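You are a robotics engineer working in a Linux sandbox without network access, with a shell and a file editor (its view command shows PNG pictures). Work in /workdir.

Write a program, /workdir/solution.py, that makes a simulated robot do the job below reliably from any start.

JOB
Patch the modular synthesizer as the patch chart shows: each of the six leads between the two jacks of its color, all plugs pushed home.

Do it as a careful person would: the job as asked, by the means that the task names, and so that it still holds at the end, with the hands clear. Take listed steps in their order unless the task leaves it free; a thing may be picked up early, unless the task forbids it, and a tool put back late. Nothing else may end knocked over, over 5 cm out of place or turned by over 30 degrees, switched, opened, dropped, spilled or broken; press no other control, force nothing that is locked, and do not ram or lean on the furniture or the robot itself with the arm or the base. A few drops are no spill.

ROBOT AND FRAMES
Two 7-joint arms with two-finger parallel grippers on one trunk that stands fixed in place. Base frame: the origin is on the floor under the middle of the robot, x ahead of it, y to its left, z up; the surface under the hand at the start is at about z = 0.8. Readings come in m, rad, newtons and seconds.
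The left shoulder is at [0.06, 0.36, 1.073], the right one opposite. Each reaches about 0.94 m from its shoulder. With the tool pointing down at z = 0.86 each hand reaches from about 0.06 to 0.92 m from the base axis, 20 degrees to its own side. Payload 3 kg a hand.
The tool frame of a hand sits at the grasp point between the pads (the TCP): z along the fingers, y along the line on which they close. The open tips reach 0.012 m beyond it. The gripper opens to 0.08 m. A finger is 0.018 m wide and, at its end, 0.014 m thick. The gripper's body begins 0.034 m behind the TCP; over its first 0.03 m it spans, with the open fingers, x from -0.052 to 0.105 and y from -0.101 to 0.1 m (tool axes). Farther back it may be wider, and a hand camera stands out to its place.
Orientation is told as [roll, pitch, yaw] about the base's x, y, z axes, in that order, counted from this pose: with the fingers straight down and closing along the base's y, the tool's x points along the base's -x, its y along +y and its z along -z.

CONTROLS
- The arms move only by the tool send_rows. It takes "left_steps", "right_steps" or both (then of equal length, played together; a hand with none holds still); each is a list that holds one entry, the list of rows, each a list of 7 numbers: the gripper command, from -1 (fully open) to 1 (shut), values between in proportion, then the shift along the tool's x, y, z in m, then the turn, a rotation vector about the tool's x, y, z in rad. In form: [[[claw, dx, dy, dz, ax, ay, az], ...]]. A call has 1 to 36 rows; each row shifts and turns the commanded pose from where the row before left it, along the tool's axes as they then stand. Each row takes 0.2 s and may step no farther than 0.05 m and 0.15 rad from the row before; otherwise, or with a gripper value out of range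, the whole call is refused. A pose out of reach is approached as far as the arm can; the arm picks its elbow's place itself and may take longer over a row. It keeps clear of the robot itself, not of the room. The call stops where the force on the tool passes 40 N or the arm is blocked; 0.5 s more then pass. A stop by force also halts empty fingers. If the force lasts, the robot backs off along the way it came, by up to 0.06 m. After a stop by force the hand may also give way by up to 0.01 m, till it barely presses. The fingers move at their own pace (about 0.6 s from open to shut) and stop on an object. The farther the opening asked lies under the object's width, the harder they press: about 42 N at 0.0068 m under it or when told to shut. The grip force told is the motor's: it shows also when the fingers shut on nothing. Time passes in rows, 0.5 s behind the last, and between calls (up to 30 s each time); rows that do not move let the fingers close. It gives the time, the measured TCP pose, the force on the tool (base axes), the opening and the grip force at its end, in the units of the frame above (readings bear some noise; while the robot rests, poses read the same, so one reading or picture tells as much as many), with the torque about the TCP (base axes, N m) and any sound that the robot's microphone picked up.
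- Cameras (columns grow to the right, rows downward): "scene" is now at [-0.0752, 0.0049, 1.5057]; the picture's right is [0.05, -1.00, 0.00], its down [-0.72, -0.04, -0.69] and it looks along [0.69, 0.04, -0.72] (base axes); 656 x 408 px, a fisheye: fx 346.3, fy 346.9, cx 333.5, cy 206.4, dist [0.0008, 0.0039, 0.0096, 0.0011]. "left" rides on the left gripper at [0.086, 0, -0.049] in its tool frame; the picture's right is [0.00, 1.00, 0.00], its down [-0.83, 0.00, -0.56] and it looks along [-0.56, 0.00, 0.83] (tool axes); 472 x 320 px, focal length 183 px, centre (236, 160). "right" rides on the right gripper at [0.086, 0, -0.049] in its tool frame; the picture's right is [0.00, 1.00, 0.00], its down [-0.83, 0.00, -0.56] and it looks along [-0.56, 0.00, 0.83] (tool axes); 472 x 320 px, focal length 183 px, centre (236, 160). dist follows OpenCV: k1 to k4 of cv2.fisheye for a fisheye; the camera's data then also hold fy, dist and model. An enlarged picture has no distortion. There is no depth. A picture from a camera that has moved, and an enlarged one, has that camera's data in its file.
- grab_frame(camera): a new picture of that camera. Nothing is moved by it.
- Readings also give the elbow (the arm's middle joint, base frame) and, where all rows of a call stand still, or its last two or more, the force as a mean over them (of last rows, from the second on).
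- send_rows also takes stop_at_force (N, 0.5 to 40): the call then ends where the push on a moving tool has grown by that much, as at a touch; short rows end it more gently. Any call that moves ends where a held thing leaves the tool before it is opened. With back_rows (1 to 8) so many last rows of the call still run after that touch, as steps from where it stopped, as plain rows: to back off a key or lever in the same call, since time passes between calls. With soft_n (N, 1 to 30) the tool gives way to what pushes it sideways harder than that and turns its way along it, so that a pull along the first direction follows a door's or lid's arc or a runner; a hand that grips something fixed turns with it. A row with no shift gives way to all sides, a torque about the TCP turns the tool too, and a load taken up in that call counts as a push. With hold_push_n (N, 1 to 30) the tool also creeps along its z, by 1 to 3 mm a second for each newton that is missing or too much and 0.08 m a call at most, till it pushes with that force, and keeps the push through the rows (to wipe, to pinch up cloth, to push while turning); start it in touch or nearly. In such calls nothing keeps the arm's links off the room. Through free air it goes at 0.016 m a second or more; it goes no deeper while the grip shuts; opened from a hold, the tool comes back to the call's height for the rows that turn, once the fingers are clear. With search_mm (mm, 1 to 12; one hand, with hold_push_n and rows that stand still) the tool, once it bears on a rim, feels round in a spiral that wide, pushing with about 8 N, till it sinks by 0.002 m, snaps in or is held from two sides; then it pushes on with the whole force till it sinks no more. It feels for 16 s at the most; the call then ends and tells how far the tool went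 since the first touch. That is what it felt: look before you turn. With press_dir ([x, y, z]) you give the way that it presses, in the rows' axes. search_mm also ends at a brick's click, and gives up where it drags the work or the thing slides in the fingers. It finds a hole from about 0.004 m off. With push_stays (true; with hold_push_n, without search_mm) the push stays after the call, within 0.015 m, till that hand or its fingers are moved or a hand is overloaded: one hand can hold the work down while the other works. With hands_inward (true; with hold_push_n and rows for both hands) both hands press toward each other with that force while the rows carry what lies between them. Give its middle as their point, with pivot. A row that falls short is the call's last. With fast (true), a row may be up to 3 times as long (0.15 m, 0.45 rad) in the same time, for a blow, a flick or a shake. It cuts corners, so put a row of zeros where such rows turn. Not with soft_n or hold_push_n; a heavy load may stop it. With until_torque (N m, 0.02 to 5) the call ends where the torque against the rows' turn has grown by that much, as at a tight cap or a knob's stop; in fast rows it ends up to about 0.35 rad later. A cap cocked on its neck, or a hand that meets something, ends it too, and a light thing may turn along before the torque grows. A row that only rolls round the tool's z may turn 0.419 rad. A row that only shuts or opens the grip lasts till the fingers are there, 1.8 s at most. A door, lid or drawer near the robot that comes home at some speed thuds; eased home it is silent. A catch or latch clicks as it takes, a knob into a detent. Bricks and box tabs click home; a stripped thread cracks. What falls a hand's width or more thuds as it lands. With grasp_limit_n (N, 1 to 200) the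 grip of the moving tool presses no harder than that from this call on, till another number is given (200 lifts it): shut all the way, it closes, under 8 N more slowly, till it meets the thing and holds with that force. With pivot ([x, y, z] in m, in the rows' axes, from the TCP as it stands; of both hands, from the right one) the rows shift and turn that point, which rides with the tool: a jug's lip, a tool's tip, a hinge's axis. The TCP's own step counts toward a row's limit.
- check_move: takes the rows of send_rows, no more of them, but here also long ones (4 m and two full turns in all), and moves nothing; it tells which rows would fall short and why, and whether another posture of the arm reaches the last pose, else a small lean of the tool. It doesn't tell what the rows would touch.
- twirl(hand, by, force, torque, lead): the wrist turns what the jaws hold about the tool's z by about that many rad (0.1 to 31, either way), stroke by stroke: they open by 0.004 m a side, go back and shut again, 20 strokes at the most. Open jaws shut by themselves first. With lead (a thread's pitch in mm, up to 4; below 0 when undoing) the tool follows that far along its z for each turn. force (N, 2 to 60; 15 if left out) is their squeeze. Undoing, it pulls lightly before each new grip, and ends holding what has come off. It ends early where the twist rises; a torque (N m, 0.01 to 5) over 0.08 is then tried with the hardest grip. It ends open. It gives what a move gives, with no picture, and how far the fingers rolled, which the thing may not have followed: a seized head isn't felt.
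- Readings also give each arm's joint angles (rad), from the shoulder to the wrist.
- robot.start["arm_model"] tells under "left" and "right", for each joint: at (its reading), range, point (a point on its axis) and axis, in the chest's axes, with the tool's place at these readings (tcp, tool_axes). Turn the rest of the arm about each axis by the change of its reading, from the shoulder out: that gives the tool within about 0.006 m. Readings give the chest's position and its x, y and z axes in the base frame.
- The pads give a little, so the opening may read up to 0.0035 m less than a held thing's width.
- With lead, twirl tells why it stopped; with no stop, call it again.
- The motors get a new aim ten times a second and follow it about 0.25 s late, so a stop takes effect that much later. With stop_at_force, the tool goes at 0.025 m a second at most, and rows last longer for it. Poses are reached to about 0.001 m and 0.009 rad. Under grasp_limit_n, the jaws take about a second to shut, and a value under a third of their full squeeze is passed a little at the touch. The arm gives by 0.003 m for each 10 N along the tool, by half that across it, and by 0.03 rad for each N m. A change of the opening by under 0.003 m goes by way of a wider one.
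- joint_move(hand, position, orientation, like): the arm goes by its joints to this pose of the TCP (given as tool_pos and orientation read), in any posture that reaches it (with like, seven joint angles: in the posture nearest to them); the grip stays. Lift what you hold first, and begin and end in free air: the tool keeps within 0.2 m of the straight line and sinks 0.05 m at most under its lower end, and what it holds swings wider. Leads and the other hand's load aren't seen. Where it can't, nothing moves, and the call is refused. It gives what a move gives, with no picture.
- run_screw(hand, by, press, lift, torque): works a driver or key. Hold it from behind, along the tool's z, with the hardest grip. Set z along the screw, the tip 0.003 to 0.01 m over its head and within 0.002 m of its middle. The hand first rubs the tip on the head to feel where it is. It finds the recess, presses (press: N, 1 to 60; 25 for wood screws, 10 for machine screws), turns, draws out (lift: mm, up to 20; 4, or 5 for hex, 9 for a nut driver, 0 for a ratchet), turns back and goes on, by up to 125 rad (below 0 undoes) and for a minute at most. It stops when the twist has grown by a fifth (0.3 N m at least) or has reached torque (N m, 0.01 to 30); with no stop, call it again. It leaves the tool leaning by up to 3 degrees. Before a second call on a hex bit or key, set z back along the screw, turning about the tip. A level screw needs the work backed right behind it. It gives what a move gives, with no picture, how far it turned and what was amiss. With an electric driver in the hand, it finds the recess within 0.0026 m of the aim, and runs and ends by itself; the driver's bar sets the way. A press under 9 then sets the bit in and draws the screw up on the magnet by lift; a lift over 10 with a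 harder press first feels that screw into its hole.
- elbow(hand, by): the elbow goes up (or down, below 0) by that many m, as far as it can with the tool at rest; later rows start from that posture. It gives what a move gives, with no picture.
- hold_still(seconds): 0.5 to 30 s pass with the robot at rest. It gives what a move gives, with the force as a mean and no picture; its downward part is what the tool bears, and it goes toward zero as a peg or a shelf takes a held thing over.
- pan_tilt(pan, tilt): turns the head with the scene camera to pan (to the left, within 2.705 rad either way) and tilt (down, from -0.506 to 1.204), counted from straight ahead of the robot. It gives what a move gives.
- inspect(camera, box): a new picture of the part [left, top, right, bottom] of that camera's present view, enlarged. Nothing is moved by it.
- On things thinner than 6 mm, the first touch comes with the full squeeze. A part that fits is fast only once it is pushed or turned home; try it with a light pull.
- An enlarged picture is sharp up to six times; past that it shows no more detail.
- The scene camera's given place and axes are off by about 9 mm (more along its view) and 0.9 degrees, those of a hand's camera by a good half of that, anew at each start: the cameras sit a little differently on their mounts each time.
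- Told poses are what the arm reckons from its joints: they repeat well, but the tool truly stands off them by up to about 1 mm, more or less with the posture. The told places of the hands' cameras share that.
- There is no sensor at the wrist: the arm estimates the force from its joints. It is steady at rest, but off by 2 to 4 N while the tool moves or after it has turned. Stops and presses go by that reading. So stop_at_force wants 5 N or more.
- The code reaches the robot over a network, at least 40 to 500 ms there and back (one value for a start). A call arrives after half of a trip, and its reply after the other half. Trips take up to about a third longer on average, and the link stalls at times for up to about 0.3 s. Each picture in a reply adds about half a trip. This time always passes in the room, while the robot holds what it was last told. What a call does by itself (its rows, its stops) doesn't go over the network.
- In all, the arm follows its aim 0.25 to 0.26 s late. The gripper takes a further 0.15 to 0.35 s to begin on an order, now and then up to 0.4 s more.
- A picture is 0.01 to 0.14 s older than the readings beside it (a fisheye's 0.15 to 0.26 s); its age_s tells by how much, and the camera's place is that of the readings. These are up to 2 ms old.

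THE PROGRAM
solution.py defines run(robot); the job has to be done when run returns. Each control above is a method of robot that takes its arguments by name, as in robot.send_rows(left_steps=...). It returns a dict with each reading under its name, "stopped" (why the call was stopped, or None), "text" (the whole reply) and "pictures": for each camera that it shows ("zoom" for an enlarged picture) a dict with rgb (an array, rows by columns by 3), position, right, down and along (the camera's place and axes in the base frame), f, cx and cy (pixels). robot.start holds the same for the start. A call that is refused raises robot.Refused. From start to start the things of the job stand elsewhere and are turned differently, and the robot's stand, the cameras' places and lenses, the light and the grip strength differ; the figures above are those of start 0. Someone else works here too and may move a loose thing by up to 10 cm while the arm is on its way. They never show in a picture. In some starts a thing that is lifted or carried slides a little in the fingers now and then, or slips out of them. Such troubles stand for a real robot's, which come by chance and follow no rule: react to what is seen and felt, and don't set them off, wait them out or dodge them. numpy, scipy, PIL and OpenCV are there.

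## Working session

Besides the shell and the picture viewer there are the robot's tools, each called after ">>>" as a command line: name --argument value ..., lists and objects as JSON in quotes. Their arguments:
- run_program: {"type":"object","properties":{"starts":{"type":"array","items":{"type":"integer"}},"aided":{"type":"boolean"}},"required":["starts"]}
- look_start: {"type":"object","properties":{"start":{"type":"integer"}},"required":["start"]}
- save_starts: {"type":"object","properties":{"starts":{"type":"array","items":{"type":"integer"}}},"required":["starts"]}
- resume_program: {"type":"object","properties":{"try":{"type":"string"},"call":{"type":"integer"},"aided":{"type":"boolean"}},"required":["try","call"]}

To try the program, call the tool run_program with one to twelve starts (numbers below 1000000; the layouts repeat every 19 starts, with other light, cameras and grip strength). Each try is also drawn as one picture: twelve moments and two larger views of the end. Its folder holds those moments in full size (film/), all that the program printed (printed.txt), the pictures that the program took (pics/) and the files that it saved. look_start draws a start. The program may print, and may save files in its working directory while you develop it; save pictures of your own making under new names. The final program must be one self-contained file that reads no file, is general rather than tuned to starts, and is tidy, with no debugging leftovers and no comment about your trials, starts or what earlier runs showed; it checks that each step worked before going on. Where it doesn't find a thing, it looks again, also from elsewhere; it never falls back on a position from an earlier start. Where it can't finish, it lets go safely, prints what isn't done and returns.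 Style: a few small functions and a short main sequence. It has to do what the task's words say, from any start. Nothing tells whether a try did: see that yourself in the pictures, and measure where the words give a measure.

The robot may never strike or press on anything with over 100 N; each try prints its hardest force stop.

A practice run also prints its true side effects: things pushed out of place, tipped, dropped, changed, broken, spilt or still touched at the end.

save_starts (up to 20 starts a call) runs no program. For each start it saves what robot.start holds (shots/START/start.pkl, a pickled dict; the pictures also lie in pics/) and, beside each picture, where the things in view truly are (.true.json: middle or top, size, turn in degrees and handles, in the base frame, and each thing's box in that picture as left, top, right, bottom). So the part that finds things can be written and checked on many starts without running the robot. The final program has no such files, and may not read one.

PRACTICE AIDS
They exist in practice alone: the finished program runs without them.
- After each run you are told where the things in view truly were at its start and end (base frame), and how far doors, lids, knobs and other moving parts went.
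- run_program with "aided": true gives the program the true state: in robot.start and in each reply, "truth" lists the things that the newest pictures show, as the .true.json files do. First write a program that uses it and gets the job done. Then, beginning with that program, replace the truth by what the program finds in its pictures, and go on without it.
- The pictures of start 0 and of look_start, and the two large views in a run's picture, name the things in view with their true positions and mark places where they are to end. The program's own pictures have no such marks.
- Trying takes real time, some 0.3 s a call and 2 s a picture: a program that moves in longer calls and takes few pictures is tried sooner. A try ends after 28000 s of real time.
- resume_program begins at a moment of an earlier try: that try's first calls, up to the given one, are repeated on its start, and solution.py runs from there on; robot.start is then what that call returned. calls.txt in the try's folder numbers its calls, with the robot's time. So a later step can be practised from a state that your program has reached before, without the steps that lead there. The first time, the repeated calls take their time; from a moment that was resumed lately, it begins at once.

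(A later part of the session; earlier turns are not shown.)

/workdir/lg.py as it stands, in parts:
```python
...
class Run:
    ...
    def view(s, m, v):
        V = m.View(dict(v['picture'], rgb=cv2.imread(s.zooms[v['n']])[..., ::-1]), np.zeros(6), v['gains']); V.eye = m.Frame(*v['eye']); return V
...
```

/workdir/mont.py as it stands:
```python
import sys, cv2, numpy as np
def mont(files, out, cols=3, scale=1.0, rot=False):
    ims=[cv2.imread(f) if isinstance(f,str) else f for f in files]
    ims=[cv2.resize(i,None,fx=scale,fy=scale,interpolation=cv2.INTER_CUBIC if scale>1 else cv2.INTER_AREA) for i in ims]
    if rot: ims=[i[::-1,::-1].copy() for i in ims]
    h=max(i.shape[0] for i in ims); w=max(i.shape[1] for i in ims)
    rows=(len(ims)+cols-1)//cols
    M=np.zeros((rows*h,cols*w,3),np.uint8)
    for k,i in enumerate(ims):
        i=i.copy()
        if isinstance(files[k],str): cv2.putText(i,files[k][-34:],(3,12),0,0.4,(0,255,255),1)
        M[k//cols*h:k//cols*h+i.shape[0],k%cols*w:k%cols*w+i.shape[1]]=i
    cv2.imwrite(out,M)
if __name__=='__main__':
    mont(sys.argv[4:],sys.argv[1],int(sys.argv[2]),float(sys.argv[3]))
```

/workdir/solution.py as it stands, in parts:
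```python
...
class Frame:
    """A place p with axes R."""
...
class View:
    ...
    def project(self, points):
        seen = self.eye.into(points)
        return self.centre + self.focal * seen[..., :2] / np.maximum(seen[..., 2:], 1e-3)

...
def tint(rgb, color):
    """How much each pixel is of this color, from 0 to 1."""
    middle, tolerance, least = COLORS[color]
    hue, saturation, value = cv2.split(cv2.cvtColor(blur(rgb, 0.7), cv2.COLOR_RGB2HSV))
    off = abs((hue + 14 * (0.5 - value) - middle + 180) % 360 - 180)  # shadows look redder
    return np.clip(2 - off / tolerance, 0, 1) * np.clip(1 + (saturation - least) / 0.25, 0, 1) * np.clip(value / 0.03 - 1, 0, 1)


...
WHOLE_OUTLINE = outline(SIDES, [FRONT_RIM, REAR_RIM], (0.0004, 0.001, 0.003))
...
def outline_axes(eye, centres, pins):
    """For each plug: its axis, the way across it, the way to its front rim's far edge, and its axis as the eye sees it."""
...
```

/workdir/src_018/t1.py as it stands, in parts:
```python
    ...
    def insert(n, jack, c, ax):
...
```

```bash
cd /workdir && cat src/d_steps.py src/e_main.py
```

```text
# ---------------------------------------------------------------- handling a lead

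def hold(lean, along, across):
    """A held plug in the tool's frame: its lean from the fingers, and how far its middle lies beyond the TCP."""
    R = turn(Y * np.radians(lean))
    return Frame(R @ [-across, 0, along], R)


CROSS_HOLD, SIDE_HOLD, REAR_HOLD = hold(90, -0.01, 0.008), hold(48, 0.0105, 0.003), hold(12, 0.0155, 0.0)
# In the panel's frame: where a lead's free end hangs to be caught, and the lane in front of the standing leads.
STATION, LANE = np.array([0.03, 0.22, 0.09]), -0.065
ELBOW = 1.22  # the height of the right elbow that leaves its wrist the most play
# A plug's axes as the left hand passes it on; the right hand holds it a quarter turn farther round.
PASSING, QUARTER = axes([-0.35, 0.35, -0.85], Y), Frame(np.zeros(3), turn(-Z * np.pi / 2))


def take(arm, plug, grasp, via):
    """Closes the hand on the plug, coming by way of a point in the tool's frame."""
    start, gap, goal = arm.aim, arm.gap, plug @ grasp.inverse()
    arm.move(goal @ Frame(via), goal, step=0.004, stop_at_force=12, touching=True)
    if arm.pose.apart(goal)[0] < 0.006:
        arm.grip(0)
    if not 0.008 < arm.read("finger_gap") < 0.014:
        arm.grip(gap)
        arm.move(start, step=0.01)
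        raise Setback("the hand missed the plug")
    arm.grasp = arm.pose.inverse() @ plug


def from_above(arm, plug):
    """A lying plug's frame and the grasp for it, with the hand leaning no more than it must to reach that far."""
    for lean in np.arange(0, 0.25, 0.02):
        rolled = Frame(plug.p, axes(plug.z, Z + lean * unit(SHOULDERS[arm.name] - plug.p)))
        grasp = CROSS_HOLD.shifted(Z * 0.023 * lean)
        hand = rolled @ grasp.inverse()
        if arm.within_reach(hand).apart(hand)[0] < 0.002:
            break
    return rolled, grasp


def lifting_way(arm, low):
    """The poses that raise a lead from the table without dragging it across its neighbours."""
    return [arm.within_reach(low.shifted(Z * up - low.x * back)) for up, back in ((0.12, 0.03), (0.27, 0.12))]


def pick_up(rig, color):
    """The left hand lifts the lead by one plug. Its fingers come down beside the thin pin, then make room."""
    left = rig.left
    guess = find_lying_plug(rig, color)
    plug, grasp = from_above(left, guess)
    left.gap = 0.02
    left.move(*(left.within_reach(plug.shifted(Z * height) @ grasp.inverse()) for height in (0.15, 0.04)))
    plug, grasp = from_above(left, see_plug([left], color, guess, LYING, 0.55))
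    left.grip(0.008)
    left.move(*(plug @ Frame([height, 0, 0.013]) @ grasp.inverse() for height in (0.016, 0.003)),
              step=0.004, stop_at_force=12, touching=True)
    left.grip(0.019)
    take(left, plug, grasp, -Z * 0.002)
    rig.spot = rig.spot or left.aim
    halfway, high = lifting_way(left, left.aim)
    half_turn = Frame(np.zeros(3), turn(Z * (left.read("orientation")[2] + np.pi / 2) / 2))
    left.move(halfway @ half_turn, left.within_reach(Frame(high.p, from_left(rig, STATION, 60).R)))


def lay_down(rig):
    """Lays the lead in hand where the first one was found."""
    arm, other = (rig.left, rig.right) if rig.left.holding else (rig.right, rig.left)
    rig.move({arm: [arm.raised(1.12)], other: [other.raised(1.08)]}, step=0.02)
    other.grip(0.06)
    other.park()
    low = arm.within_reach(rig.spot.shifted(Z * (arm.grasp.out(Z * PIN_TIP)[2] - 0.004)))
    arm.move(*reversed(lifting_way(arm, low)), step=0.02, touching=True)
    arm.move(low, step=0.005, stop_at_force=12, touching=True)


def find_bent_end(rig, color, station):
    """Brings a plug that hangs off to one side to the station: it is the thickest thing that a lowered lead adds."""
    right, left, low = rig.right, rig.left, rig.left.aim
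    points = Frame(station.p + Z * 0.02, axes(station.x, Z)).out(grid(0.06, 0.18, 0.001))

    def thickness():
        view = right.look(station.p, 0.26)
        return blur(view.sample(tint(view.rgb, color), points), 5)

    rig.move({left: [left.raised(low.p[2] + 0.13)],
              right: [station.shifted(station.x * 0.11 + Z * 0.04) @ SIDE_HOLD.inverse()]})
    background = thickness()
    left.move(low, step=0.015)
    for _ in range(3):
        place = points.reshape(-1, 3)[np.argmax(thickness() - background)]
        print('   bent end', (place - station.p).round(3))#DBG
        left.move(left.within_reach(left.aim.shifted(station.p - place)), step=0.008)
    plug = see_plug([right, left], color, station, [0.04, 0.004, 0.004, 0.3, 0.8], 0.45)
    hang = left.aim.inverse() @ plug
    left.move(left.within_reach(left.aim.shifted(station.p - plug.p)), step=0.008)
    return left.aim @ hang


def between_fingers(rig, plug):
    """A hanging plug as the closing fingers will right it, and the grasp that keeps the hand at its usual slant."""
    away, aside, up = plug.z @ rig.panel.R
    pin = unit(rig.panel.R @ [away, np.clip(aside, -0.1, 0.1), -np.hypot(aside, up)])
    lean = 48 - max(0.0, np.degrees(away) - 5)
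    return Frame(plug.p + (pin - plug.z) * 0.007, axes(pin, -rig.panel.x)), hold(lean, 0.0105, 0.003)


def catch(rig, color):
    """The right hand takes the plug that hangs from the left one."""
    right, left, station = rig.right, rig.left, upright(rig, STATION)
    left.move(from_left(rig, STATION + [0, 0.09, 0.212], 60))
    right.set_elbow(ELBOW)
    right.gap = 0.06
    right.move(station.shifted(station.x * 0.085) @ SIDE_HOLD.inverse())
    try:
        plug = see_plug([right, left], color, station, [0.015, 0.015, 0.015, 0.05, 0.05], 0.6)
    except Setback:
        plug = find_bent_end(rig, color, station)
    for _ in range(3):
        righted, grasp = between_fingers(rig, plug)
        right.move(righted.shifted(righted.x * 0.045) @ grasp.inverse())
        guess, plug = plug, see_plug([right, left], color, plug, [0.004, 0.004, 0.004, 0.06, 0.06], 0.45)
        if plug.apart(guess)[0] < 0.003:
            break
    take(right, *between_fingers(rig, plug), SIDE_HOLD.x * 0.01)
    left.move(from_left(rig, rig.panel.into(right.aim.p) + [0, 0.16, 0.14]))


def room_in_front(rig, jack, yaw=0.0):
    """How near to a standing plug the way passes that leads from the jack to the front at this angle."""
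    offsets = JACKS[list(rig.plugged)] - JACKS[jack]
    return abs(offsets[offsets[:, 0] < 0] @ turn(Z * yaw) @ Y).min(initial=1.0)


def way_in(rig, jack):
    """A plug's frame with its pin at the jack's mouth, and the way out to the lane: level where there is room."""
    level = [(yaw, 0.0) for yaw in (0.0, -0.7, 0.7) if room_in_front(rig, jack, yaw) > 0.025]
    yaw, rise = level[0] if level else (-0.43, 0.04)
    mouth = upright(rig, JACKS[jack] + Z * PIN_TIP, yaw)
    return mouth, mouth.x * (LANE - JACKS[jack][0]) / (mouth.x @ rig.panel.x) + Z * rise


def carry(rig, jack):
    """Takes the right hand along the lane and down to the start of its way in, with the left hand beside it."""
    right, left, hand = rig.right, rig.left, rig.right.grasp.inverse()
    mouth, way = way_in(rig, jack)
    places = [np.array([LANE, rig.panel.into(point)[1], 0.085]) for point in (right.aim.p, mouth.p + way)]
    beside = [from_left(rig, place + [0, 0.2, 0.06]) for place in places]
    rig.move({right: [upright(rig, place) @ hand for place in places], left: beside})
    track_panel(rig, jack, [left])
    mouth, way = way_in(rig, jack)
    rig.move({right: [mouth.shifted(way + Z * 0.02) @ hand], left: [from_left(rig, JACKS[jack] + [-0.04, 0.195, 0.1])]})


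def push_home(rig, mouth):
    """Sets the right hand's plug into the jack below it and pushes; tells whether it snapped in."""
    right, snaps = rig.right, rig.snaps

    def depth(hand):
        return mouth.into((hand @ right.grasp).p)[2]

    right.move(*(mouth.shifted(Z * height) @ right.grasp.inverse() for height in (0.003, -0.008)),
               step=0.002, stop_at_force=8, touching=True)
    if right.holding and depth(right.pose) < 0.004:
        rig.call("send_rows", right_steps=[right.rows_to(right.aim, 3)], hold_push_n=14, search_mm=4,
                 press_dir=right.grasp.z.tolist())
        right.aim = right.pose
    if depth(right.pose) < 0.004:
        right.move(right.aim.shifted(Z * 0.008), step=0.003)
        raise Setback("the pin did not find the jack")
    for goal in (0.021, 0.025):  # deeper than the jack, since the arm gives way
        right.move(right.aim.shifted(Z * (depth(right.aim) - goal)), step=0.003, touching=True)
        print('   pushed', mouth.into((right.pose @ right.grasp).p) * 1000, right.read('ft_force'))#DBG
        if home := rig.snaps > snaps:
            break
    right.move(right.pose.shifted(-Z * 0.001), touching=True)
    return home


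def back_out(rig, way):
    """Draws the right hand out toward the front, or upward if a loop has caught round a finger."""
    right, above = rig.right, rig.right.aim.shifted(Z * 0.02)
    right.move(above.shifted(unit(way) * 0.015), above.shifted(way), step=0.006)
    if np.linalg.norm(right.read("ft_force")) > 7:
        right.move(above, above.shifted(Z * 0.08), above.shifted(Z * 0.08 + way), step=0.006)


def plug_in(rig, color, jack):
    """The right hand brings its plug in low from the front, so that standing loops bend away behind it."""
    right, left = rig.right, rig.left
    carry(rig, jack)
    plug = see_plug([right, left], color, right.pose @ right.grasp, [0.003, 0.001, 0.003, 0.06, 0.01], 0.33)
    right.grasp = right.pose.inverse() @ plug
    mouth, way = way_in(rig, jack)
    try:
        right.move(*(mouth.shifted(way * part + Z * 0.005) @ right.grasp.inverse() for part in (1, 0)), step=0.006)
        track_panel(rig, jack, [right, left])
        rig.plugged[jack] = push_home(rig, way_in(rig, jack)[0])
        right.grip(0.016)
    finally:
        back_out(rig, way)
        peek(rig, mouth)#DBG


def take_over(arm, giver, plug, grasp, via):
    """Takes the plug from the other hand, far enough along it to keep clear of that hand's fingers."""
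    between = plug.into(giver.pose.p)[2] - grasp.inverse().p[2]
    print('   between', round(between * 1000, 1))#DBG
    take(arm, plug, grasp @ Frame(Z * np.sign(between) * max(0.0, 0.0255 - abs(between))), via)
    giver.grip(0.03)


def hand_over(rig, color, jack):
    """The right hand takes the left hand's plug from behind; the lead's other end is in this jack."""
    right, left = rig.right, rig.left
    place = [-0.1, JACKS[jack] @ [-0.7, 1, 0] + 0.097, 0.1]
    offer = left.within_reach(rig.panel @ Frame(place, PASSING) @ left.grasp.inverse())
    guess = offer @ left.grasp @ QUARTER
    ready = guess @ REAR_HOLD.inverse() @ Frame([0.04, 0, -0.03])
    right.gap = 0.024
    rig.move({left: [offer, offer], right: [ready.shifted(rig.panel.R @ [-0.03, -0.1, 0.03]), ready]})
    right.set_elbow(ELBOW)
    plug = see_plug([right], color, guess, [0.0002, 0.003, 0.003, 0.003, 0.06], 0.35, REAR_OUTLINE)
    take_over(right, left, plug, REAR_HOLD, [0.015, 0, -0.002])
    clear = left.aim @ Frame(-Z * 0.06)
    left.move(clear, clear.shifted(rig.panel.y * 0.1 + Z * 0.03), step=0.02)


def hand_back(rig, color):
    """The left hand takes the plug by which the lead hangs from the right one."""
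    right, left = rig.right, rig.left
    guess = rig.panel @ Frame([-0.08, 0.17, 0.27], PASSING)
    ready = guess @ CROSS_HOLD.inverse() @ Frame(-Z * 0.04)
    left.gap = 0.03
    rig.move({right: [right.raised(1.1), guess @ QUARTER @ right.grasp.inverse()],
              left: [ready.shifted(Y * 0.1), ready]}, step=0.015)
    plug = see_plug([right, left], color, guess, [0.001, 0.003, 0.003, 0.01, 0.06], 0.3)
    take_over(left, right, plug, CROSS_HOLD, -Z * 0.016)
    clear = right.aim @ Frame([0.04, 0, -0.03])
    right.move(clear, clear.shifted(rig.panel.R @ [-0.03, -0.1, 0.0]), step=0.015)


def unplug(rig, jack):
    """The right hand draws the plug out of this jack."""
    right = rig.right
    right.gap, right.grasp = 0.017, REAR_HOLD
    carry(rig, jack)
    mouth, way = way_in(rig, jack)
    right.move(*(mouth.shifted(by + Z * 0.006) @ REAR_HOLD.inverse() for by in (way, unit(way) * 0.015)), step=0.006)
    sunk = PIN_TIP - BODY_FRONT if rig.plugged[jack] else 0.009
    try:
        take(right, mouth.shifted(-Z * sunk), REAR_HOLD, [0.002, 0, -0.006])
        peek(rig, mouth)#DBG
        right.move(right.aim.shifted(Z * 0.02), step=0.002)
        del rig.plugged[jack]
    finally:
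        back_out(rig, way)
        peek(rig, mouth)#DBG


# ---------------------------------------------------------------- the job

def advance(rig, color):
    """Takes the next step with this lead, as the hands and the jacks now hold it."""
    jacks, left, right = rig.chart[color], rig.left.holding, rig.right.holding
    filled = sorted(rig.plugged.keys() & jacks, key=rig.plugged.get)
    # The right-hand jack comes first, unless plugs in front of it leave no room for the leaning hand.
    free = sorted(jacks - rig.plugged.keys(), key=lambda jack: (room_in_front(rig, jack) < 0.1, JACKS[jack][1]))
    if right and (left or filled):
        plug_in(rig, color, free[0])
    elif left and filled:
        hand_over(rig, color, filled[0])
    elif left:
        catch(rig, color)
    elif right:
        hand_back(rig, color)
    elif filled:
        unplug(rig, filled[0])
    else:
        pick_up(rig, color)


def step_back(rig):
    """Raises both hands a little, and takes the right one out to the front."""
    right, left = rig.right, rig.left
    out = right.aim.shifted(rig.panel.x * min(0, LANE - 0.03 - rig.panel.into(right.aim.p)[0]) + Z * 0.04)
    rig.move({right: [out], left: [left.raised(left.aim.p[2] + 0.04)]}, step=0.01, touching=True)


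def unpatched(rig):
    """The leads that are still to be done, from right to left, and those that begin in the back row early."""
    colors = [color for color, jacks in rig.chart.items() if not all(map(rig.plugged.get, jacks))]
    return sorted(colors, key=lambda color: min(JACKS[rig.chart[color]], key=lambda jack: jack[1]) @ [-2.3, 1, 0])


def patch(rig, color):
    """Plugs in both ends of the lead, going on after up to three setbacks."""
    setbacks = 0
    for _ in range(12):
        if not attempt(advance, rig, color):
            setbacks += 1
            step_back(rig)
            if rig.right.holding:
                if not rig.left.holding:
                    rig.left.park()
                watch_panel(rig, JACKS[rig.chart[color], 1].mean())
        if color not in unpatched(rig) or setbacks > 3:
            break


def let_go(rig, color):
    """Empties both hands. A lead that no jack holds is first laid back on the table."""
    holders = [arm for arm in (rig.left, rig.right) if arm.holding]
    if holders and not rig.plugged.keys() & rig.chart[color]:
        attempt(lay_down, rig)
    for arm in holders:
        arm.grip(0.02)
    step_back(rig)


def attempt(step, *arguments):
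    """Tells whether the step worked."""
    try:
        step(*arguments)
    except Setback as setback:
        print(f"Setback: {setback}.")
        return False
    return True


def run(robot):
    rig, tried = Rig(robot), []
    surveyed = any(attempt(survey, rig) for _ in range(3))
    while surveyed and any(attempt(check_plugs, rig) for _ in range(2)):
        colors = [color for color in unpatched(rig) if tried.count(color) < 3]
        if not colors:
            break
        tried.append(colors[0])
        attempt(patch, rig, colors[0])
        let_go(rig, colors[0])
    rig.park()
    if undone := unpatched(rig) if surveyed else COLORS:
        print("Not done: these leads are not patched:", ", ".join(undone))
```

```bash
cd /workdir && ./pl.sh 023_start154 | awk '/#235/,/#346/' | cut -c1-200 | head -150; cat src/dbg.py; cat lg.py; cat pl.sh
```

```text
import pickle, sys, time
np.set_printoptions(precision=3, suppress=True, linewidth=200)
LOG = dict(fits=[], refits=[], calls=[]); NCALL = [0]; NZOOM = [0]; PEEK = False
def where():
    f = sys._getframe(2); names = []
    while f and f.f_code.co_name != 'run':
        if f.f_code.co_name not in ('move', 'call', 'look', 'grip', 'advance', 'attempt', 'patch', '<listcomp>', '<genexpr>', 'wrapped'): names.append(f.f_code.co_name)
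        f = f.f_back
    return '/'.join(names[::-1])
def st(arm, tag=''):
    d = arm.rig.state; h = arm.name
    print(tag, h[0], arm.pose.p, 'F', d[h + '_ft_force'], 'gap', d[h + '_finger_gap'], 'q', np.round(d[h + '_joint angles'], 1).tolist(), 'el', np.round(d[h + '_elbow'], 2).tolist())
_call = Rig.call
def call(self, control, **a):
    NCALL[0] += 1
    try: r = _call(self, control, **a)
    except Setback as e: print('   REFUSED #%d' % NCALL[0], control, e); raise
    if control == 'inspect':
        r['pictures']['zoom']['n'] = NZOOM[0]; NZOOM[0] += 1
    LOG['calls'].append(dict(n=NCALL[0], control=control, where=where(), zoom=NZOOM[0] - 1, **{k: v for k, v in r.items() if k != 'pictures'}))
    t = [l[:130] for l in r['text'].split('\n') if not l.startswith(('left_', 'right_', 'left joints', 'right joints', 'chest', 'head ', 't:', 'stops so far'))]
    if control not in ('inspect', 'grab_frame', 'hold_still') and t or 'heard' in r['text']: print('   #%d' % NCALL[0], where(), control, t)
    return r
Rig.call = call
_move = Rig.move
def move(self, paths, *a, **k):
    try: _move(self, paths, *a, **k)
    except Setback:
        for arm in paths: st(arm, '   SHORT by %s' % (paths[arm][-1].p - arm.pose.p))
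        raise
Rig.move = move
def light(v): return dict(n=v.picture['n'], eye=(v.eye.p, v.eye.R), gains=v.gains, picture={k: x for k, x in v.picture.items() if k != 'rgb'})
_fit = fit_plug
def fit_plug(views, color, guess, spread, body=WHOLE_OUTLINE):
    plug, scores = _fit(views, color, guess, spread, body)
    LOG['fits'].append(dict(where=where(), call=NCALL[0], views=[light(v) for v in views], color=color, guess=(guess.p, guess.R), spread=spread, rear=body is not WHOLE_OUTLINE, plug=(plug.p, plug.R), scores=scores))
    print('   fit', where().replace('/see_plug', ''), color, 'z%d' % views[0].picture['n'], (guess.into(plug.p) * 1000).round(1), np.degrees(plug.z @ guess.R[:, :2]).round(1), scores.round(2))
    return plug, scores
_refit = refit_panel
def refit_panel(views, panel, labels):
    new = _refit(views, panel, labels)
    LOG['refits'].append(dict(where=where(), call=NCALL[0], views=[light(v) for v in views], panel=(panel.p, panel.R), new=new and (new.p, new.R)))
    if new is None: print('none')
    elif 'watch' in where(): print('   panel', new.p.round(4).tolist(), np.degrees(np.arctan2(new.x[1], new.x[0])).round(2))
    return new
def peek(rig, mouth):
    if PEEK and not rig.left.holding:
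        rig.left.look(mouth.p + Z * 0.04, 0.2); print('   peek z%d' % (NZOOM[0] - 1), rig.right.read('ft_force'))
def snapshot(rig):
    F = lambda f: f and (f.p.tolist(), f.R.tolist())
    return dict(panel=F(rig.panel), plugged={k: bool(v) for k, v in rig.plugged.items()}, spot=F(rig.spot), chart=rig.chart, arms={a.name: dict(bias=a.bias.tolist(), mount=a.mount.tolist(), gains=a.gains.tolist(), aim=F(a.aim), gap=a.gap, grasp=F(a.grasp)) for a in (rig.left, rig.right)})
def traced(f):
    def wrapped(rig, *a):
        print('--', f.__name__, *[x for x in a if not isinstance(x, dict)], '#%d' % NCALL[0], 't', rig.state['t'])
        LOG.setdefault('states', {})[NCALL[0]] = snapshot(rig)
        r = f(rig, *a)
        if f.__name__ != 'check_plugs': st(rig.right, '  '); st(rig.left, '  ')
        else: print('plugged', {k: int(v) for k, v in rig.plugged.items()}); LOG['labels'] = rig.labels
        return r
    return wrapped
for _n in ('pick_up', 'catch', 'hand_back', 'lay_down', 'plug_in', 'hand_over', 'unplug', 'check_plugs'):
    if _n in globals(): globals()[_n] = traced(globals()[_n])
def finish(rig):
    pickle.dump(LOG, open('log.pkl', 'wb'))
    print('=' * 2600); print('END t', rig.state['t'], 'home', sum(rig.plugged.values()))
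_run = run; RIG = []
_init = Rig.__init__
def init(self, robot): _init(self, robot); RIG.append(self)
Rig.__init__ = init
def run(robot):
    try: _run(robot)
    except Exception:
        import traceback; print(traceback.format_exc())
    finish(RIG[0])
import glob, pickle, sys, types, cv2, numpy as np
np.set_printoptions(precision=3, suppress=True, linewidth=200)
class Run:
    def __init__(s, name):
        s.dir = glob.glob('/workdir/runs/' + name)[0]; s.name = s.dir.split('/')[-1]; s.log = pickle.load(open(s.dir + '/log.pkl', 'rb'))
        s.zooms = sorted(glob.glob(s.dir + '/pics/*zoom.png'), key=lambda f: int(f.split('/')[-1].split('_')[0]))
        s.zooms = s.zooms[len(s.zooms) - s.log['calls'][-1]['zoom'] - 1:]
    def view(s, m, v):
        V = m.View(dict(v['picture'], rgb=cv2.imread(s.zooms[v['n']])[..., ::-1]), np.zeros(6), v['gains']); V.eye = m.Frame(*v['eye']); return V
def runs(pat): return [Run(d.split('/')[-2]) for d in sorted(glob.glob('/workdir/runs/' + pat + '/log.pkl'))]
if __name__ == '__main__':
    r = Run(sys.argv[2])
    if sys.argv[1] == 'c':
        for c in r.log['calls']:
            if int(sys.argv[3]) <= c['n'] <= int(sys.argv[4]) and c['control'] not in ('inspect', 'hold_still'):
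                print(c['n'], c['t'], c['where'][-22:], c['control'][:5], *[f"{h[0]} {np.array(c[h + '_tool_pos'])} F{c[h + '_ft_force']} g{c[h + '_finger_gap']} q{np.round(c[h + '_joint angles'], 1)}" for h in (sys.argv[5:] or ['left', 'right'])])
    else:  # z RUN cols scale n n-m ...
        from mont import mont
        ns = [n for a in sys.argv[5:] for n in range(int(a.split('-')[0]), int(a.split('-')[-1]) + 1)]
        ims = []
        for n in ns:
            im = cv2.imread(r.zooms[n])[::-1, ::-1].copy(); cv2.putText(im, 'z%d' % n, (3, 20), 0, 0.7, (0, 255, 255), 2); ims.append(im)
        mont(ims, '/workdir/my/a.png', int(sys.argv[3]), float(sys.argv[4]))
#!/bin/bash
# pl.sh RUN [from-pattern] : compact log
awk -v p="${2:-=====}" '$0~p{f=1} /^Traceback/{exit} f{print}' /workdir/runs/$1/printed.txt | grep -v "^panel score\|find_lying\|^ *$" | sed 's/plug_in\///; s/catch_with_right\///; s/send_rows //; s/: the force on the tool changed by as much.*//; s/, .stopped in row 3 (right hand): it sank.*//; s/, approached as far as the arm can//' | cut -c1-${W:-170}
```

```bash
cd /workdir && ./pl.sh 023_start154 "plug_in blue" | head -110
```

```text
-- plug_in blue 12 #235 t 386.1
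   marks [12] [ 1.8  0.1 -0.7  2. ]
   fit plug_in blue z69 [-0.8 -0.3  0.1] [-0.6 -0.5] [0.72 0.43]
   marks [3, 12] [-0.1  0.1 -0.8 -0.1]
   #248 push_home ['heard: snap']
   pushed [-0.19   0.136 13.632] [-3.  -4.1 22. ]
   r [ 0.508 -0.235  0.883] F [1.1, 3.0, -0.3] gap 0.0159 q [-1.4, 1.0, 1.5, 2.7, -2.4, 1.1, 1.9] el [0.2, -0.61, 1.22]
   l [ 0.533 -0.043  0.942] F [0.2, 0.1, -2.3] gap 0.0107 q [-0.0, 0.4, 0.7, 2.1, 1.0, 0.5, -1.9] el [0.24, 0.31, 1.34]
-- hand_over blue 12 #251 t 411.6
   fit hand_over blue z73 [-0.1  2.2 -0. ] [0.1 1.4] [0.93]
   between 26.2
   r [ 0.491 -0.125  0.955] F [-0.3, 1.5, -0.5] gap 0.0107 q [-1.2, 1.1, 1.6, 2.4, -0.9, 1.0, 1.2] el [0.25, -0.59, 1.21]
   l [0.507 0.045 0.984] F [-0.1, -3.3, -2.2] gap 0.03 q [-0.5, 0.3, 0.8, 2.3, 1.3, 1.1, -2.0] el [0.22, 0.37, 1.36]
-- plug_in blue 4 #259 t 426.8
   marks [16] [ 0.   0.  -1.3 -0. ]
   fit plug_in blue z75 [-3.  -0.2  1.7] [-6.9 -0. ] [0.77 0.47]
   marks [7, 17] [-0.1 -0.3 -1.1 -1.3]
   #271 push_home ["stopped in row 8 (right hand)
   #272 push_home ['the right tool went since the first touch: [0.002, 0.0037, -0.0034]']
   pushed [-2.287  4.742 14.147] [ 3.7 -7.9 20.8]
   pushed [-1.846  4.914 19.449] [ 4.1 -5.4 17.2]
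   r [ 0.524 -0.125  0.88 ] F [-1.0, 0.3, -1.7] gap 0.0159 q [-0.8, 0.7, 1.3, 2.3, -1.1, 0.9, 2.0] el [0.28, -0.46, 1.29]
   l [ 0.576 -0.008  0.941] F [-0.4, -0.3, -2.8] gap 0.03 q [-0.2, 0.5, 0.7, 2.1, 0.8, 0.6, -1.9] el [0.26, 0.34, 1.33]
-- unplug 4 #277 t 473.4
   marks [15] [-0.1  0.  -1.   1. ]
Setback: the hand missed the plug.
-- unplug 4 #288 t 496.6
   marks [14] [ 0.4  0.  -1.   0.6]
Setback: the hand missed the plug.
-- unplug 4 #299 t 520.2
   marks [14] [-0.2  0.  -1.   0.4]
Setback: the hand missed the plug.
-- unplug 4 #310 t 543.8
   marks [14] [ 0.   0.  -1.1 -0.7]
Setback: the hand missed the plug.
-- check_plugs #322 t 569.0
   marks [16] [ 0.2  0.2  0.1 -1.6]
   panel [0.58, -0.1673, 0.8414] -5.39
   fit check_plugs blue z83 [ 0.1 -0.5  3.8] [ 0.1 -0.1] [0.05]
   fit check_plugs orange z83 [-0.1  0.3 -0.4] [-0.3 -0.1] [0.62]
   fit check_plugs purple z83 [-0.  -0.2  0.1] [-0.  -0.6] [0.74]
   fit check_plugs purple z83 [-0.2  0.  -1.6] [-0.2 -0.1] [0.64]
   fit check_plugs blue z83 [-0.1  0.5 -2.2] [ 0.  -1.1] [0.75]
   fit check_plugs orange z83 [-0.1 -0.  -1.4] [-0.2 -0.7] [0.71]
plugged {6: 1, 11: 1, 13: 1, 5: 1, 12: 1}
-- unplug 12 #329 t 590.3
   marks [11] [ 1.5  0.1 -0.5  1.4]
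   #337 unplug ['heard: pop']
   r [ 0.511 -0.235  0.907] F [0.4, -0.2, 2.3] gap 0.0107 q [-1.3, 0.3, 1.5, 2.6, -0.8, 0.5, 1.0] el [0.17, -0.43, 1.37]
   l [ 0.533 -0.042  0.941] F [-0.3, -1.1, -3.6] gap 0.03 q [0.7, 0.3, -0.2, 2.1, 1.3, 0.8, -2.1] el [0.2, 0.25, 1.35]
-- hand_back blue #338 t 613.6
   fit hand_back blue z85 [-1.2 -2.   1.8] [0.4 1. ] [0.52 0.59]
   between -25.9
   r [ 0.448 -0.097  1.16 ] F [-1.6, -1.0, 1.4] gap 0.03 q [-1.5, 0.7, 2.2, 2.2, -0.2, 1.2, 1.0] el [0.14, -0.52, 1.34]
   l [0.513 0.021 1.105] F [0.8, 0.8, -0.1] gap 0.0107 q [0.5, 0.0, -0.2, 2.2, 1.3, 1.3, -1.8] el [0.15, 0.33, 1.39]
-- catch blue #346 t 632.6
   fit catch blue z87 [-50.8  29.9  -7.1] [1.4 0.2] [0.67 0.27]
   bent end [0.002 0.022 0.01 ]
   bent end [0.001 0.007 0.002]
   bent end [0.    0.001 0.   ]
   fit catch/find_bent_end blue z93 [-47.3  -0.6   5.6] [-24.8   2.2] [0.31 0.7 ]
   fit catch blue z95 [-2.5 -0.7 -0.4] [-0.5 -0.8] [0.86 1.  ]
   r [0.627 0.048 0.94 ] F [-0.7, 0.0, -0.5] gap 0.0107 q [-0.3, 1.0, 1.2, 2.0, -2.1, 1.2, 2.0] el [0.34, -0.37, 1.23]
   l [0.641 0.207 1.081] F [0.0, 0.6, -0.2] gap 0.0107 q [0.4, 0.2, -0.4, 1.9, 0.9, 1.3, -2.0] el [0.2, 0.33, 1.37]
-- plug_in blue 12 #376 t 671.6
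   marks [12] [-0.  -0.  -0.5  0.1]
   fit plug_in blue z98 [-6.7 -0.6  2.7] [0.3 0.1] [0.45 0.8 ]
   marks [5, 13] [-0.3 -0.2 -0.5 -0.4]
   #389 push_home ['heard: snap']
   pushed [-0.186  0.704 14.859] [ 1.9 -3.2 18.1]
   r [ 0.5   -0.234  0.883] F [1.1, 0.6, 0.8] gap 0.0159 q [-1.4, 1.0, 1.5, 2.6, -1.9, 1.0, 1.6] el [0.2, -0.61, 1.24]
   l [ 0.533 -0.041  0.942] F [-0.2, 1.1, 0.0] gap 0.0107 q [0.8, 0.3, -0.2, 2.1, 1.3, 0.8, -2.1] el [0.2, 0.25, 1.35]
-- hand_over blue 12 #392 t 695.8
   fit hand_over blue z102 [-0.  -0.6  0.3] [ 0.  -2.8] [1.01]
   between 25.3
   r [ 0.49  -0.128  0.955] F [0.3, 0.1, 2.5] gap 0.0107 q [-1.1, 1.1, 1.6, 2.4, -0.9, 1.0, 1.2] el [0.25, -0.58, 1.21]
   l [0.506 0.045 0.986] F [-0.3, -0.7, -0.6] gap 0.0296 q [0.5, 0.2, -0.2, 2.2, 1.4, 1.3, -2.0] el [0.2, 0.31, 1.36]
-- plug_in blue 4 #400 t 710.4
   marks [17] [ 0.2  0.  -0.6  0.6]
   fit plug_in blue z104 [-0.   0.7  0.8] [-3.3 -0.2] [0.71 0.65]
   marks [6, 15] [-0.1 -0.3 -0.9 -1.6]
   #413 push_home ['heard: snap']
   pushed [ 0.287  0.987 15.731] [-3.2 -3.3 13.3]
   r [ 0.52  -0.128  0.886] F [-1.5, -1.0, 0.9] gap 0.0159 q [-0.8, 0.7, 1.3, 2.3, -1.1, 1.0, 2.1] el [0.27, -0.47, 1.3]
   l [ 0.575 -0.008  0.941] F [-0.8, 0.7, 0.3] gap 0.0296 q [0.6, 0.4, -0.1, 2.0, 1.2, 0.8, -2.1] el [0.22, 0.26, 1.34]
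-- check_plugs #417 t 739.8
   marks [17] [-1.3  0.5 -0.  -0.3]
   panel [0.5801, -0.1673, 0.8414] -5.41
   fit check_plugs blue z108 [0.1 0.6 1.5] [0.3 0.7] [0.68]
   fit check_plugs orange z108 [-0.   0.4 -1.1] [-0.4  0.5] [0.6]
   fit check_plugs purple z108 [-0.1 -0.2  0.3] [-0.1 -1.4] [0.74]
   fit check_plugs purple z108 [-0.1  0.7 -1.4] [-0.3  0.7] [0.69]
   fit check_plugs blue z108 [-0.2  0.2 -1.5] [ 0.2 -0.8] [0.73]
   fit check_plugs orange z108 [-0.1 -0.1 -1.3] [-0.2 -0.3] [0.71]
plugged {6: 1, 11: 1, 13: 1, 5: 1, 12: 1, 4: 1}
-- pick_up yellow #424 t 755.5
   fit pick_up yellow z114 [ 0.2 -1.3  0.5] [-0.  -1.8] [0.94]
   r [ 0.504 -0.137  1.   ] F [1.2, -1.3, 3.0] gap 0.0159 q [-1.2, 0.4, 1.8, 2.3, -0.6, 1.0, 0.9] el [0.17, -0.42, 1.37]
   l [0.691 0.191 1.085] F [-0.8, -1.5, -2.1] gap 0.0107 q [-0.2, 0.3, 0.4, 1.7, 0.4, 1.2, -1.7] el [0.24, 0.36, 1.35]
-- catch yellow #440 t 783.0
   fit catch yellow z115 [-2.1 -6.5 -1.6] [-3.6  0.2] [0.78 0.86]
   fit catch yellow z117 [-0.8  1.9  1.2] [0.1 0.9] [0.92 0.97]
   r [0.629 0.045 0.942] F [0.5, 0.3, -0.4] gap 0.0111 q [-0.3, 1.0, 1.3, 1.9, -2.1, 1.3, 1.9] el [0.35, -0.38, 1.22]
   l [0.645 0.203 1.083] F [-1.0, -0.6, -1.5] gap 0.0107 q [-0.3, 0.2, 0.4, 1.9, 0.8, 1.2, -1.9] el [0.2, 0.37, 1.37]
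-- plug_in yellow 1 #453 t 801.1
   marks [17] [ 1.5  0.1 -1.   1.2]
   fit plug_in yellow z120 [-0.3 -0.8 -0.4] [ 1.7 -0.7] [0.85 0.41]
   marks [0, 17] [ 0.  -0.  -1.   1.1]
   #466 push_home ['heard: snap']
   pushed [ 0.119 -0.096 14.06 ] [-1.7 -4.1 20.7]
```

```bash
cd /workdir && python lg.py z 023_start154 3 1.0 73-78 83 && python lg.py c 023_start154 251 278 right; cat my/pk.py | head -40
```

```text
251 411.6 plug_in/back_out send_ r [ 0.508 -0.236  0.883] F[1.1, 3.0, -0.3] g0.0159 q[-1.4  1.   1.5  2.7 -2.4  1.1  1.9]
252 415.0 hand_over send_ r [ 0.455 -0.132  0.99 ] F[-2.3, -1.4, 0.6] g0.0241 q[-1.2  1.2  1.7  2.4 -0.9  1.1  1.3]
253 416.2 hand_over/set_elbow elbow r [ 0.455 -0.133  0.99 ] F[-2.7, -0.9, 0.1] g0.0241 q[-1.3  1.1  1.7  2.5 -0.9  1.   1.3]
256 421.5 nd_over/take_over/take send_ r [ 0.491 -0.127  0.955] F[-0.2, 0.2, -0.2] g0.0241 q[-1.2  1.1  1.6  2.4 -0.9  1.   1.2]
257 422.9 nd_over/take_over/take send_ r [ 0.491 -0.127  0.955] F[0.0, 0.6, -0.2] g0.0107 q[-1.2  1.1  1.6  2.4 -0.9  1.   1.2]
258 424.2 hand_over/take_over send_ r [ 0.491 -0.127  0.955] F[0.0, 1.1, -0.9] g0.0107 q[-1.2  1.1  1.6  2.4 -0.9  1.   1.2]
259 426.8 hand_over send_ r [ 0.491 -0.127  0.955] F[-0.3, 1.5, -0.5] g0.0107 q[-1.2  1.1  1.6  2.4 -0.9  1.   1.2]
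260 428.7 plug_in/carry send_ r [ 0.52  -0.128  0.941] F[1.3, 2.6, -0.8] g0.0107 q[-1.   0.8  1.5  2.3 -1.2  1.   1.4]
263 432.5 plug_in/carry send_ r [ 0.52  -0.127  0.901] F[-1.6, 3.0, -1.0] g0.0107 q[-0.8  0.7  1.4  2.3 -1.1  1.   2.1]
267 440.2 plug_in send_ r [ 0.599 -0.206  0.887] F[-0.3, 2.0, -0.7] g0.0107 q[-0.9  0.8  1.3  2.1 -1.1  1.   1.8]
271 444.9 plug_in/push_home send_ r [ 0.598 -0.205  0.881] F[0.1, 0.2, -0.5] g0.0107 q[-0.9  0.8  1.2  2.1 -1.1  1.   1.8]
272 462.1 plug_in/push_home send_ r [ 0.6   -0.202  0.877] F[-3.2, 0.6, 8.2] g0.0111 q[-0.8  0.8  1.2  2.1 -1.1  1.   1.8]
273 464.1 plug_in/push_home send_ r [ 0.603 -0.205  0.869] F[3.7, -7.9, 20.8] g0.0111 q[-0.8  0.8  1.2  2.1 -1.1  1.   1.8]
274 465.2 plug_in/push_home send_ r [ 0.603 -0.204  0.863] F[4.1, -5.4, 17.2] g0.0111 q[-0.8  0.8  1.2  2.1 -1.1  1.   1.8]
275 466.2 plug_in/push_home send_ r [ 0.603 -0.204  0.863] F[0.3, -0.6, 9.0] g0.0111 q[-0.8  0.8  1.2  2.1 -1.1  1.   1.8]
276 468.2 plug_in send_ r [ 0.603 -0.204  0.864] F[0.1, 0.1, -0.1] g0.0159 q[-0.8  0.8  1.2  2.1 -1.1  1.   1.8]
277 473.4 plug_in/back_out send_ r [ 0.525 -0.126  0.88 ] F[-1.0, 0.3, -1.7] g0.0159 q[-0.8  0.7  1.3  2.3 -1.1  0.9  2. ]
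278 475.8 unplug/carry send_ r [ 0.52  -0.128  0.942] F[2.2, -0.4, -0.3] g0.017 q[-1.   0.7  1.5  2.4 -1.2  0.9  1.4]
import sys; sys.path.insert(0,'/workdir')
from lg import *
for r in runs(sys.argv[1]):
    print(r.name); C=[c for c in r.log['calls'] if 't' in c and c['control']=='send_rows']
    for i,c in enumerate(C):
        if c['where']=='pick_up/take' and C[i-1]['where']=='pick_up':
            print(c['n'],' | '.join('%.1f %s g%.1f%s'%(d['left_tool_pos'][2]*1000-800,np.round(d['left_ft_force']).astype(int),d['left_finger_gap']*1000,' STOP' if d['stopped'] else '') for d in C[i-2:i+3]), np.round(c['left_orientation'],2))
```

View /workdir/my/a.png

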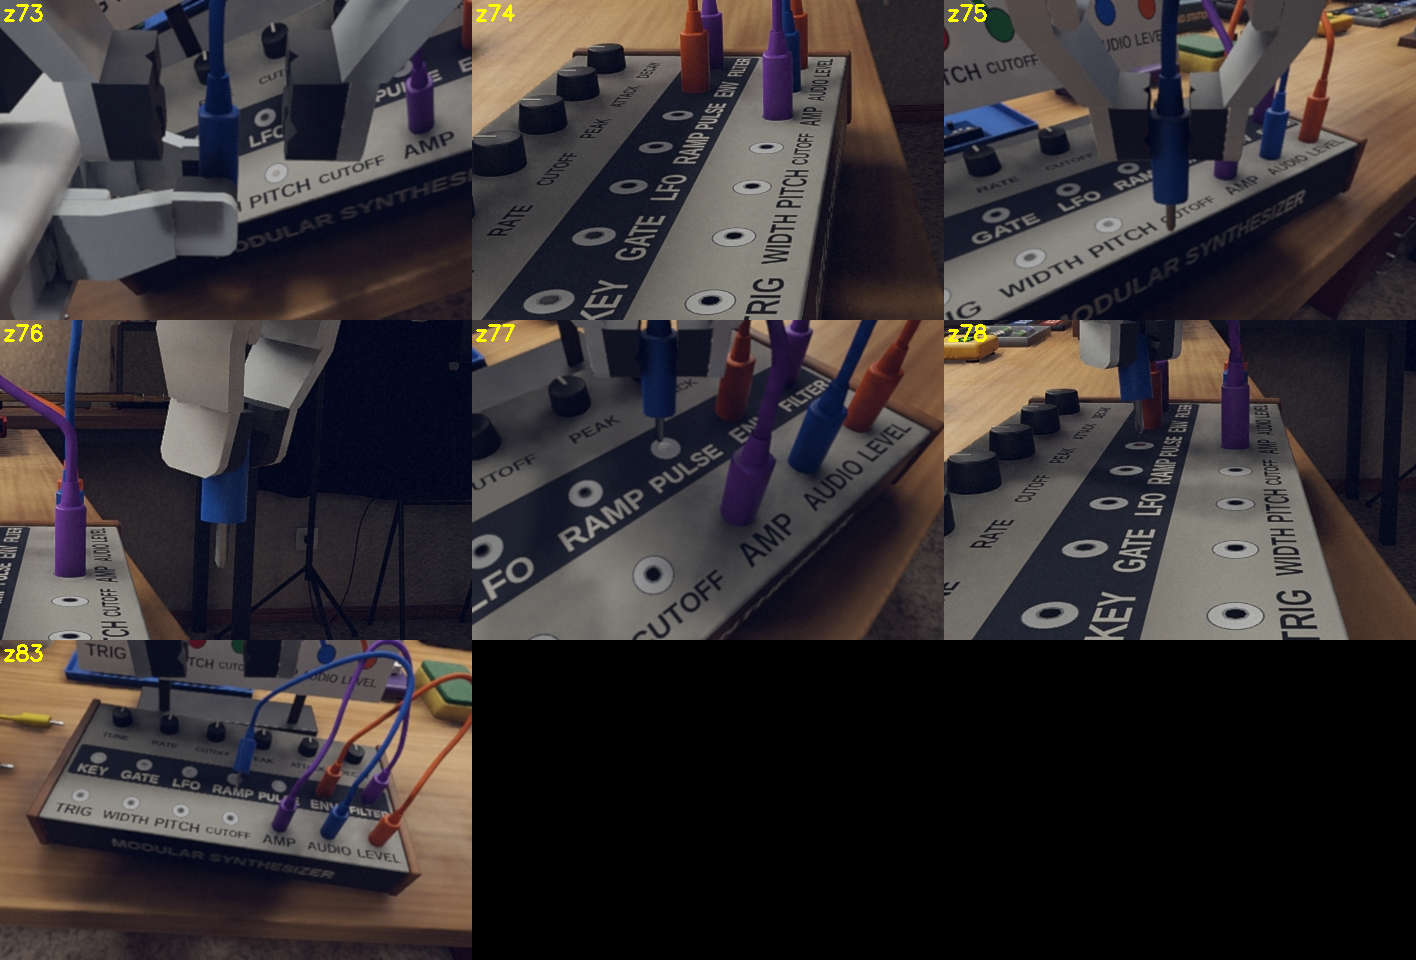

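```bash
cd /workdir && cat my/fs.py; cat > my/tv.py <<'E'
import sys; sys.path.insert(0,'/workdir')
from lg import *
import solution as m
from mont import mont
r=Run(sys.argv[1]); ims=[]
for f in r.log['fits']:
    if f['views'][0]['n'] in map(int,sys.argv[2:]):
        for v in f['views']:
            V=r.view(m,v); t=m.tint(V.rgb,f['color'])
            im=V.picture['rgb'][...,::-1].copy()
            P=m.Frame(*f['plug']); b=m.outline_axes(V.eye.p,P.p[None],P.z[None])
            for p in V.project(P.p+(m.WHOLE_OUTLINE.mean(0))@b[0]): cv2.circle(im,tuple(p.round().astype(int).tolist()),1,(0,255,255),-1)
            ims+=[im[::-1,::-1].copy(),cv2.cvtColor((t*255).astype(np.uint8),cv2.COLOR_GRAY2BGR)[::-1,::-1].copy()]
            print(v['n'],V.gains,np.percentile(V.picture['rgb'].reshape(-1,3),[0.5,2,10],axis=0).tolist())
mont(ims,'/workdir/my/a.png',4,0.8)
E
python my/tv.py 023_start154 75 69 104; grep -h "fit plug_in " runs/02[03]*/printed.txt runs/019*/printed.txt | sed 's/[][]/ /g' | awk '{c=$3; n[c]++; s[c]+=$5; q[c]+=$5*$5; l[c]+=$8; ll[c]+=$8*$8; z[c]+=$7; zz[c]+=$7*$7} END{for(c in n) printf "%s n%d x %.2f sd %.2f z %.2f sd %.2f lean %.2f sd %.2f\n", c, n[c], s[c]/n[c], sqrt(q[c]/n[c]-(s[c]/n[c])^2), z[c]/n[c], sqrt(zz[c]/n[c]-(z[c]/n[c])^2), l[c]/n[c], sqrt(ll[c]/n[c]-(l[c]/n[c])^2)}'
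```

```text
import sys; sys.path.insert(0,'/workdir')
from lg import *
import collections
np.set_printoptions(precision=2)
D=collections.defaultdict(list)
for r in runs(sys.argv[1]):
    k=collections.Counter()
    for f in r.log['fits']:
        if r.name=='019_start20' and f['call']>455: continue
        w=f['where'].split('/')[0]
        if 'see_plug' not in f['where']: continue
        if w=='plug_in': w+=' rear' if last=='hand_over' else ' side'
        if w=='catch': w+=' 1' if last=='pick_up' else ' 2'
        last=w
        d=(f['plug'][0]-f['guess'][0])@f['guess'][1]*1000; a=np.degrees(f['plug'][1][:,2]@f['guess'][1][:,:2])
        D[w].append((np.r_[d,a,f['scores'],np.prod(f['scores'].clip(0))**(1/len(f['scores']))],r.name,f['color'],f['views'][0]['n']))
for w,L in D.items():
    A=np.array([l[0] for l in L]); print(w,len(A)); print('  min',A.min(0)); print('  med',np.median(A,0)); print('  max',A.max(0))
    print('  lowest',[l[1:] for l in sorted(L,key=lambda l:l[0][-1])[:3]])
69 [0.997 0.982 1.024] [[5.0, 10.0, 26.0], [8.0, 12.0, 28.0], [13.0, 17.0, 30.0]]
70 [0.994 0.981 1.027] [[2.0, 4.0, 18.0], [5.0, 7.0, 21.0], [11.0, 13.0, 25.0]]
75 [0.997 0.982 1.024] [[4.0, 7.0, 24.0], [5.0, 8.0, 25.0], [11.0, 13.0, 28.0]]
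76 [0.994 0.981 1.027] [[1.0, 4.0, 22.0], [2.0, 6.0, 24.0], [4.0, 8.0, 27.0]]
104 [0.997 0.982 1.024] [[4.0, 6.0, 22.0], [5.0, 8.0, 23.0], [11.0, 12.0, 26.0]]
105 [0.994 0.981 1.027] [[0.0, 4.0, 20.0], [2.0, 5.0, 23.0], [4.0, 7.0, 26.0]]
orange n49 x -0.74 sd 1.58 z -0.29 sd 1.30 lean 1.07 sd 1.54
purple n47 x -0.46 sd 1.15 z 0.03 sd 0.74 lean 0.14 sd 0.98
red n39 x -0.46 sd 1.68 z 0.25 sd 1.58 lean -0.67 sd 1.35
yellow n46 x -0.60 sd 1.26 z 0.24 sd 0.97 lean 0.55 sd 1.83
green n48 x 0.12 sd 1.44 z 0.62 sd 2.77 lean 0.15 sd 2.52
blue n53 x -1.04 sd 2.70 z 0.15 sd 1.37 lean -0.47 sd 2.28
```

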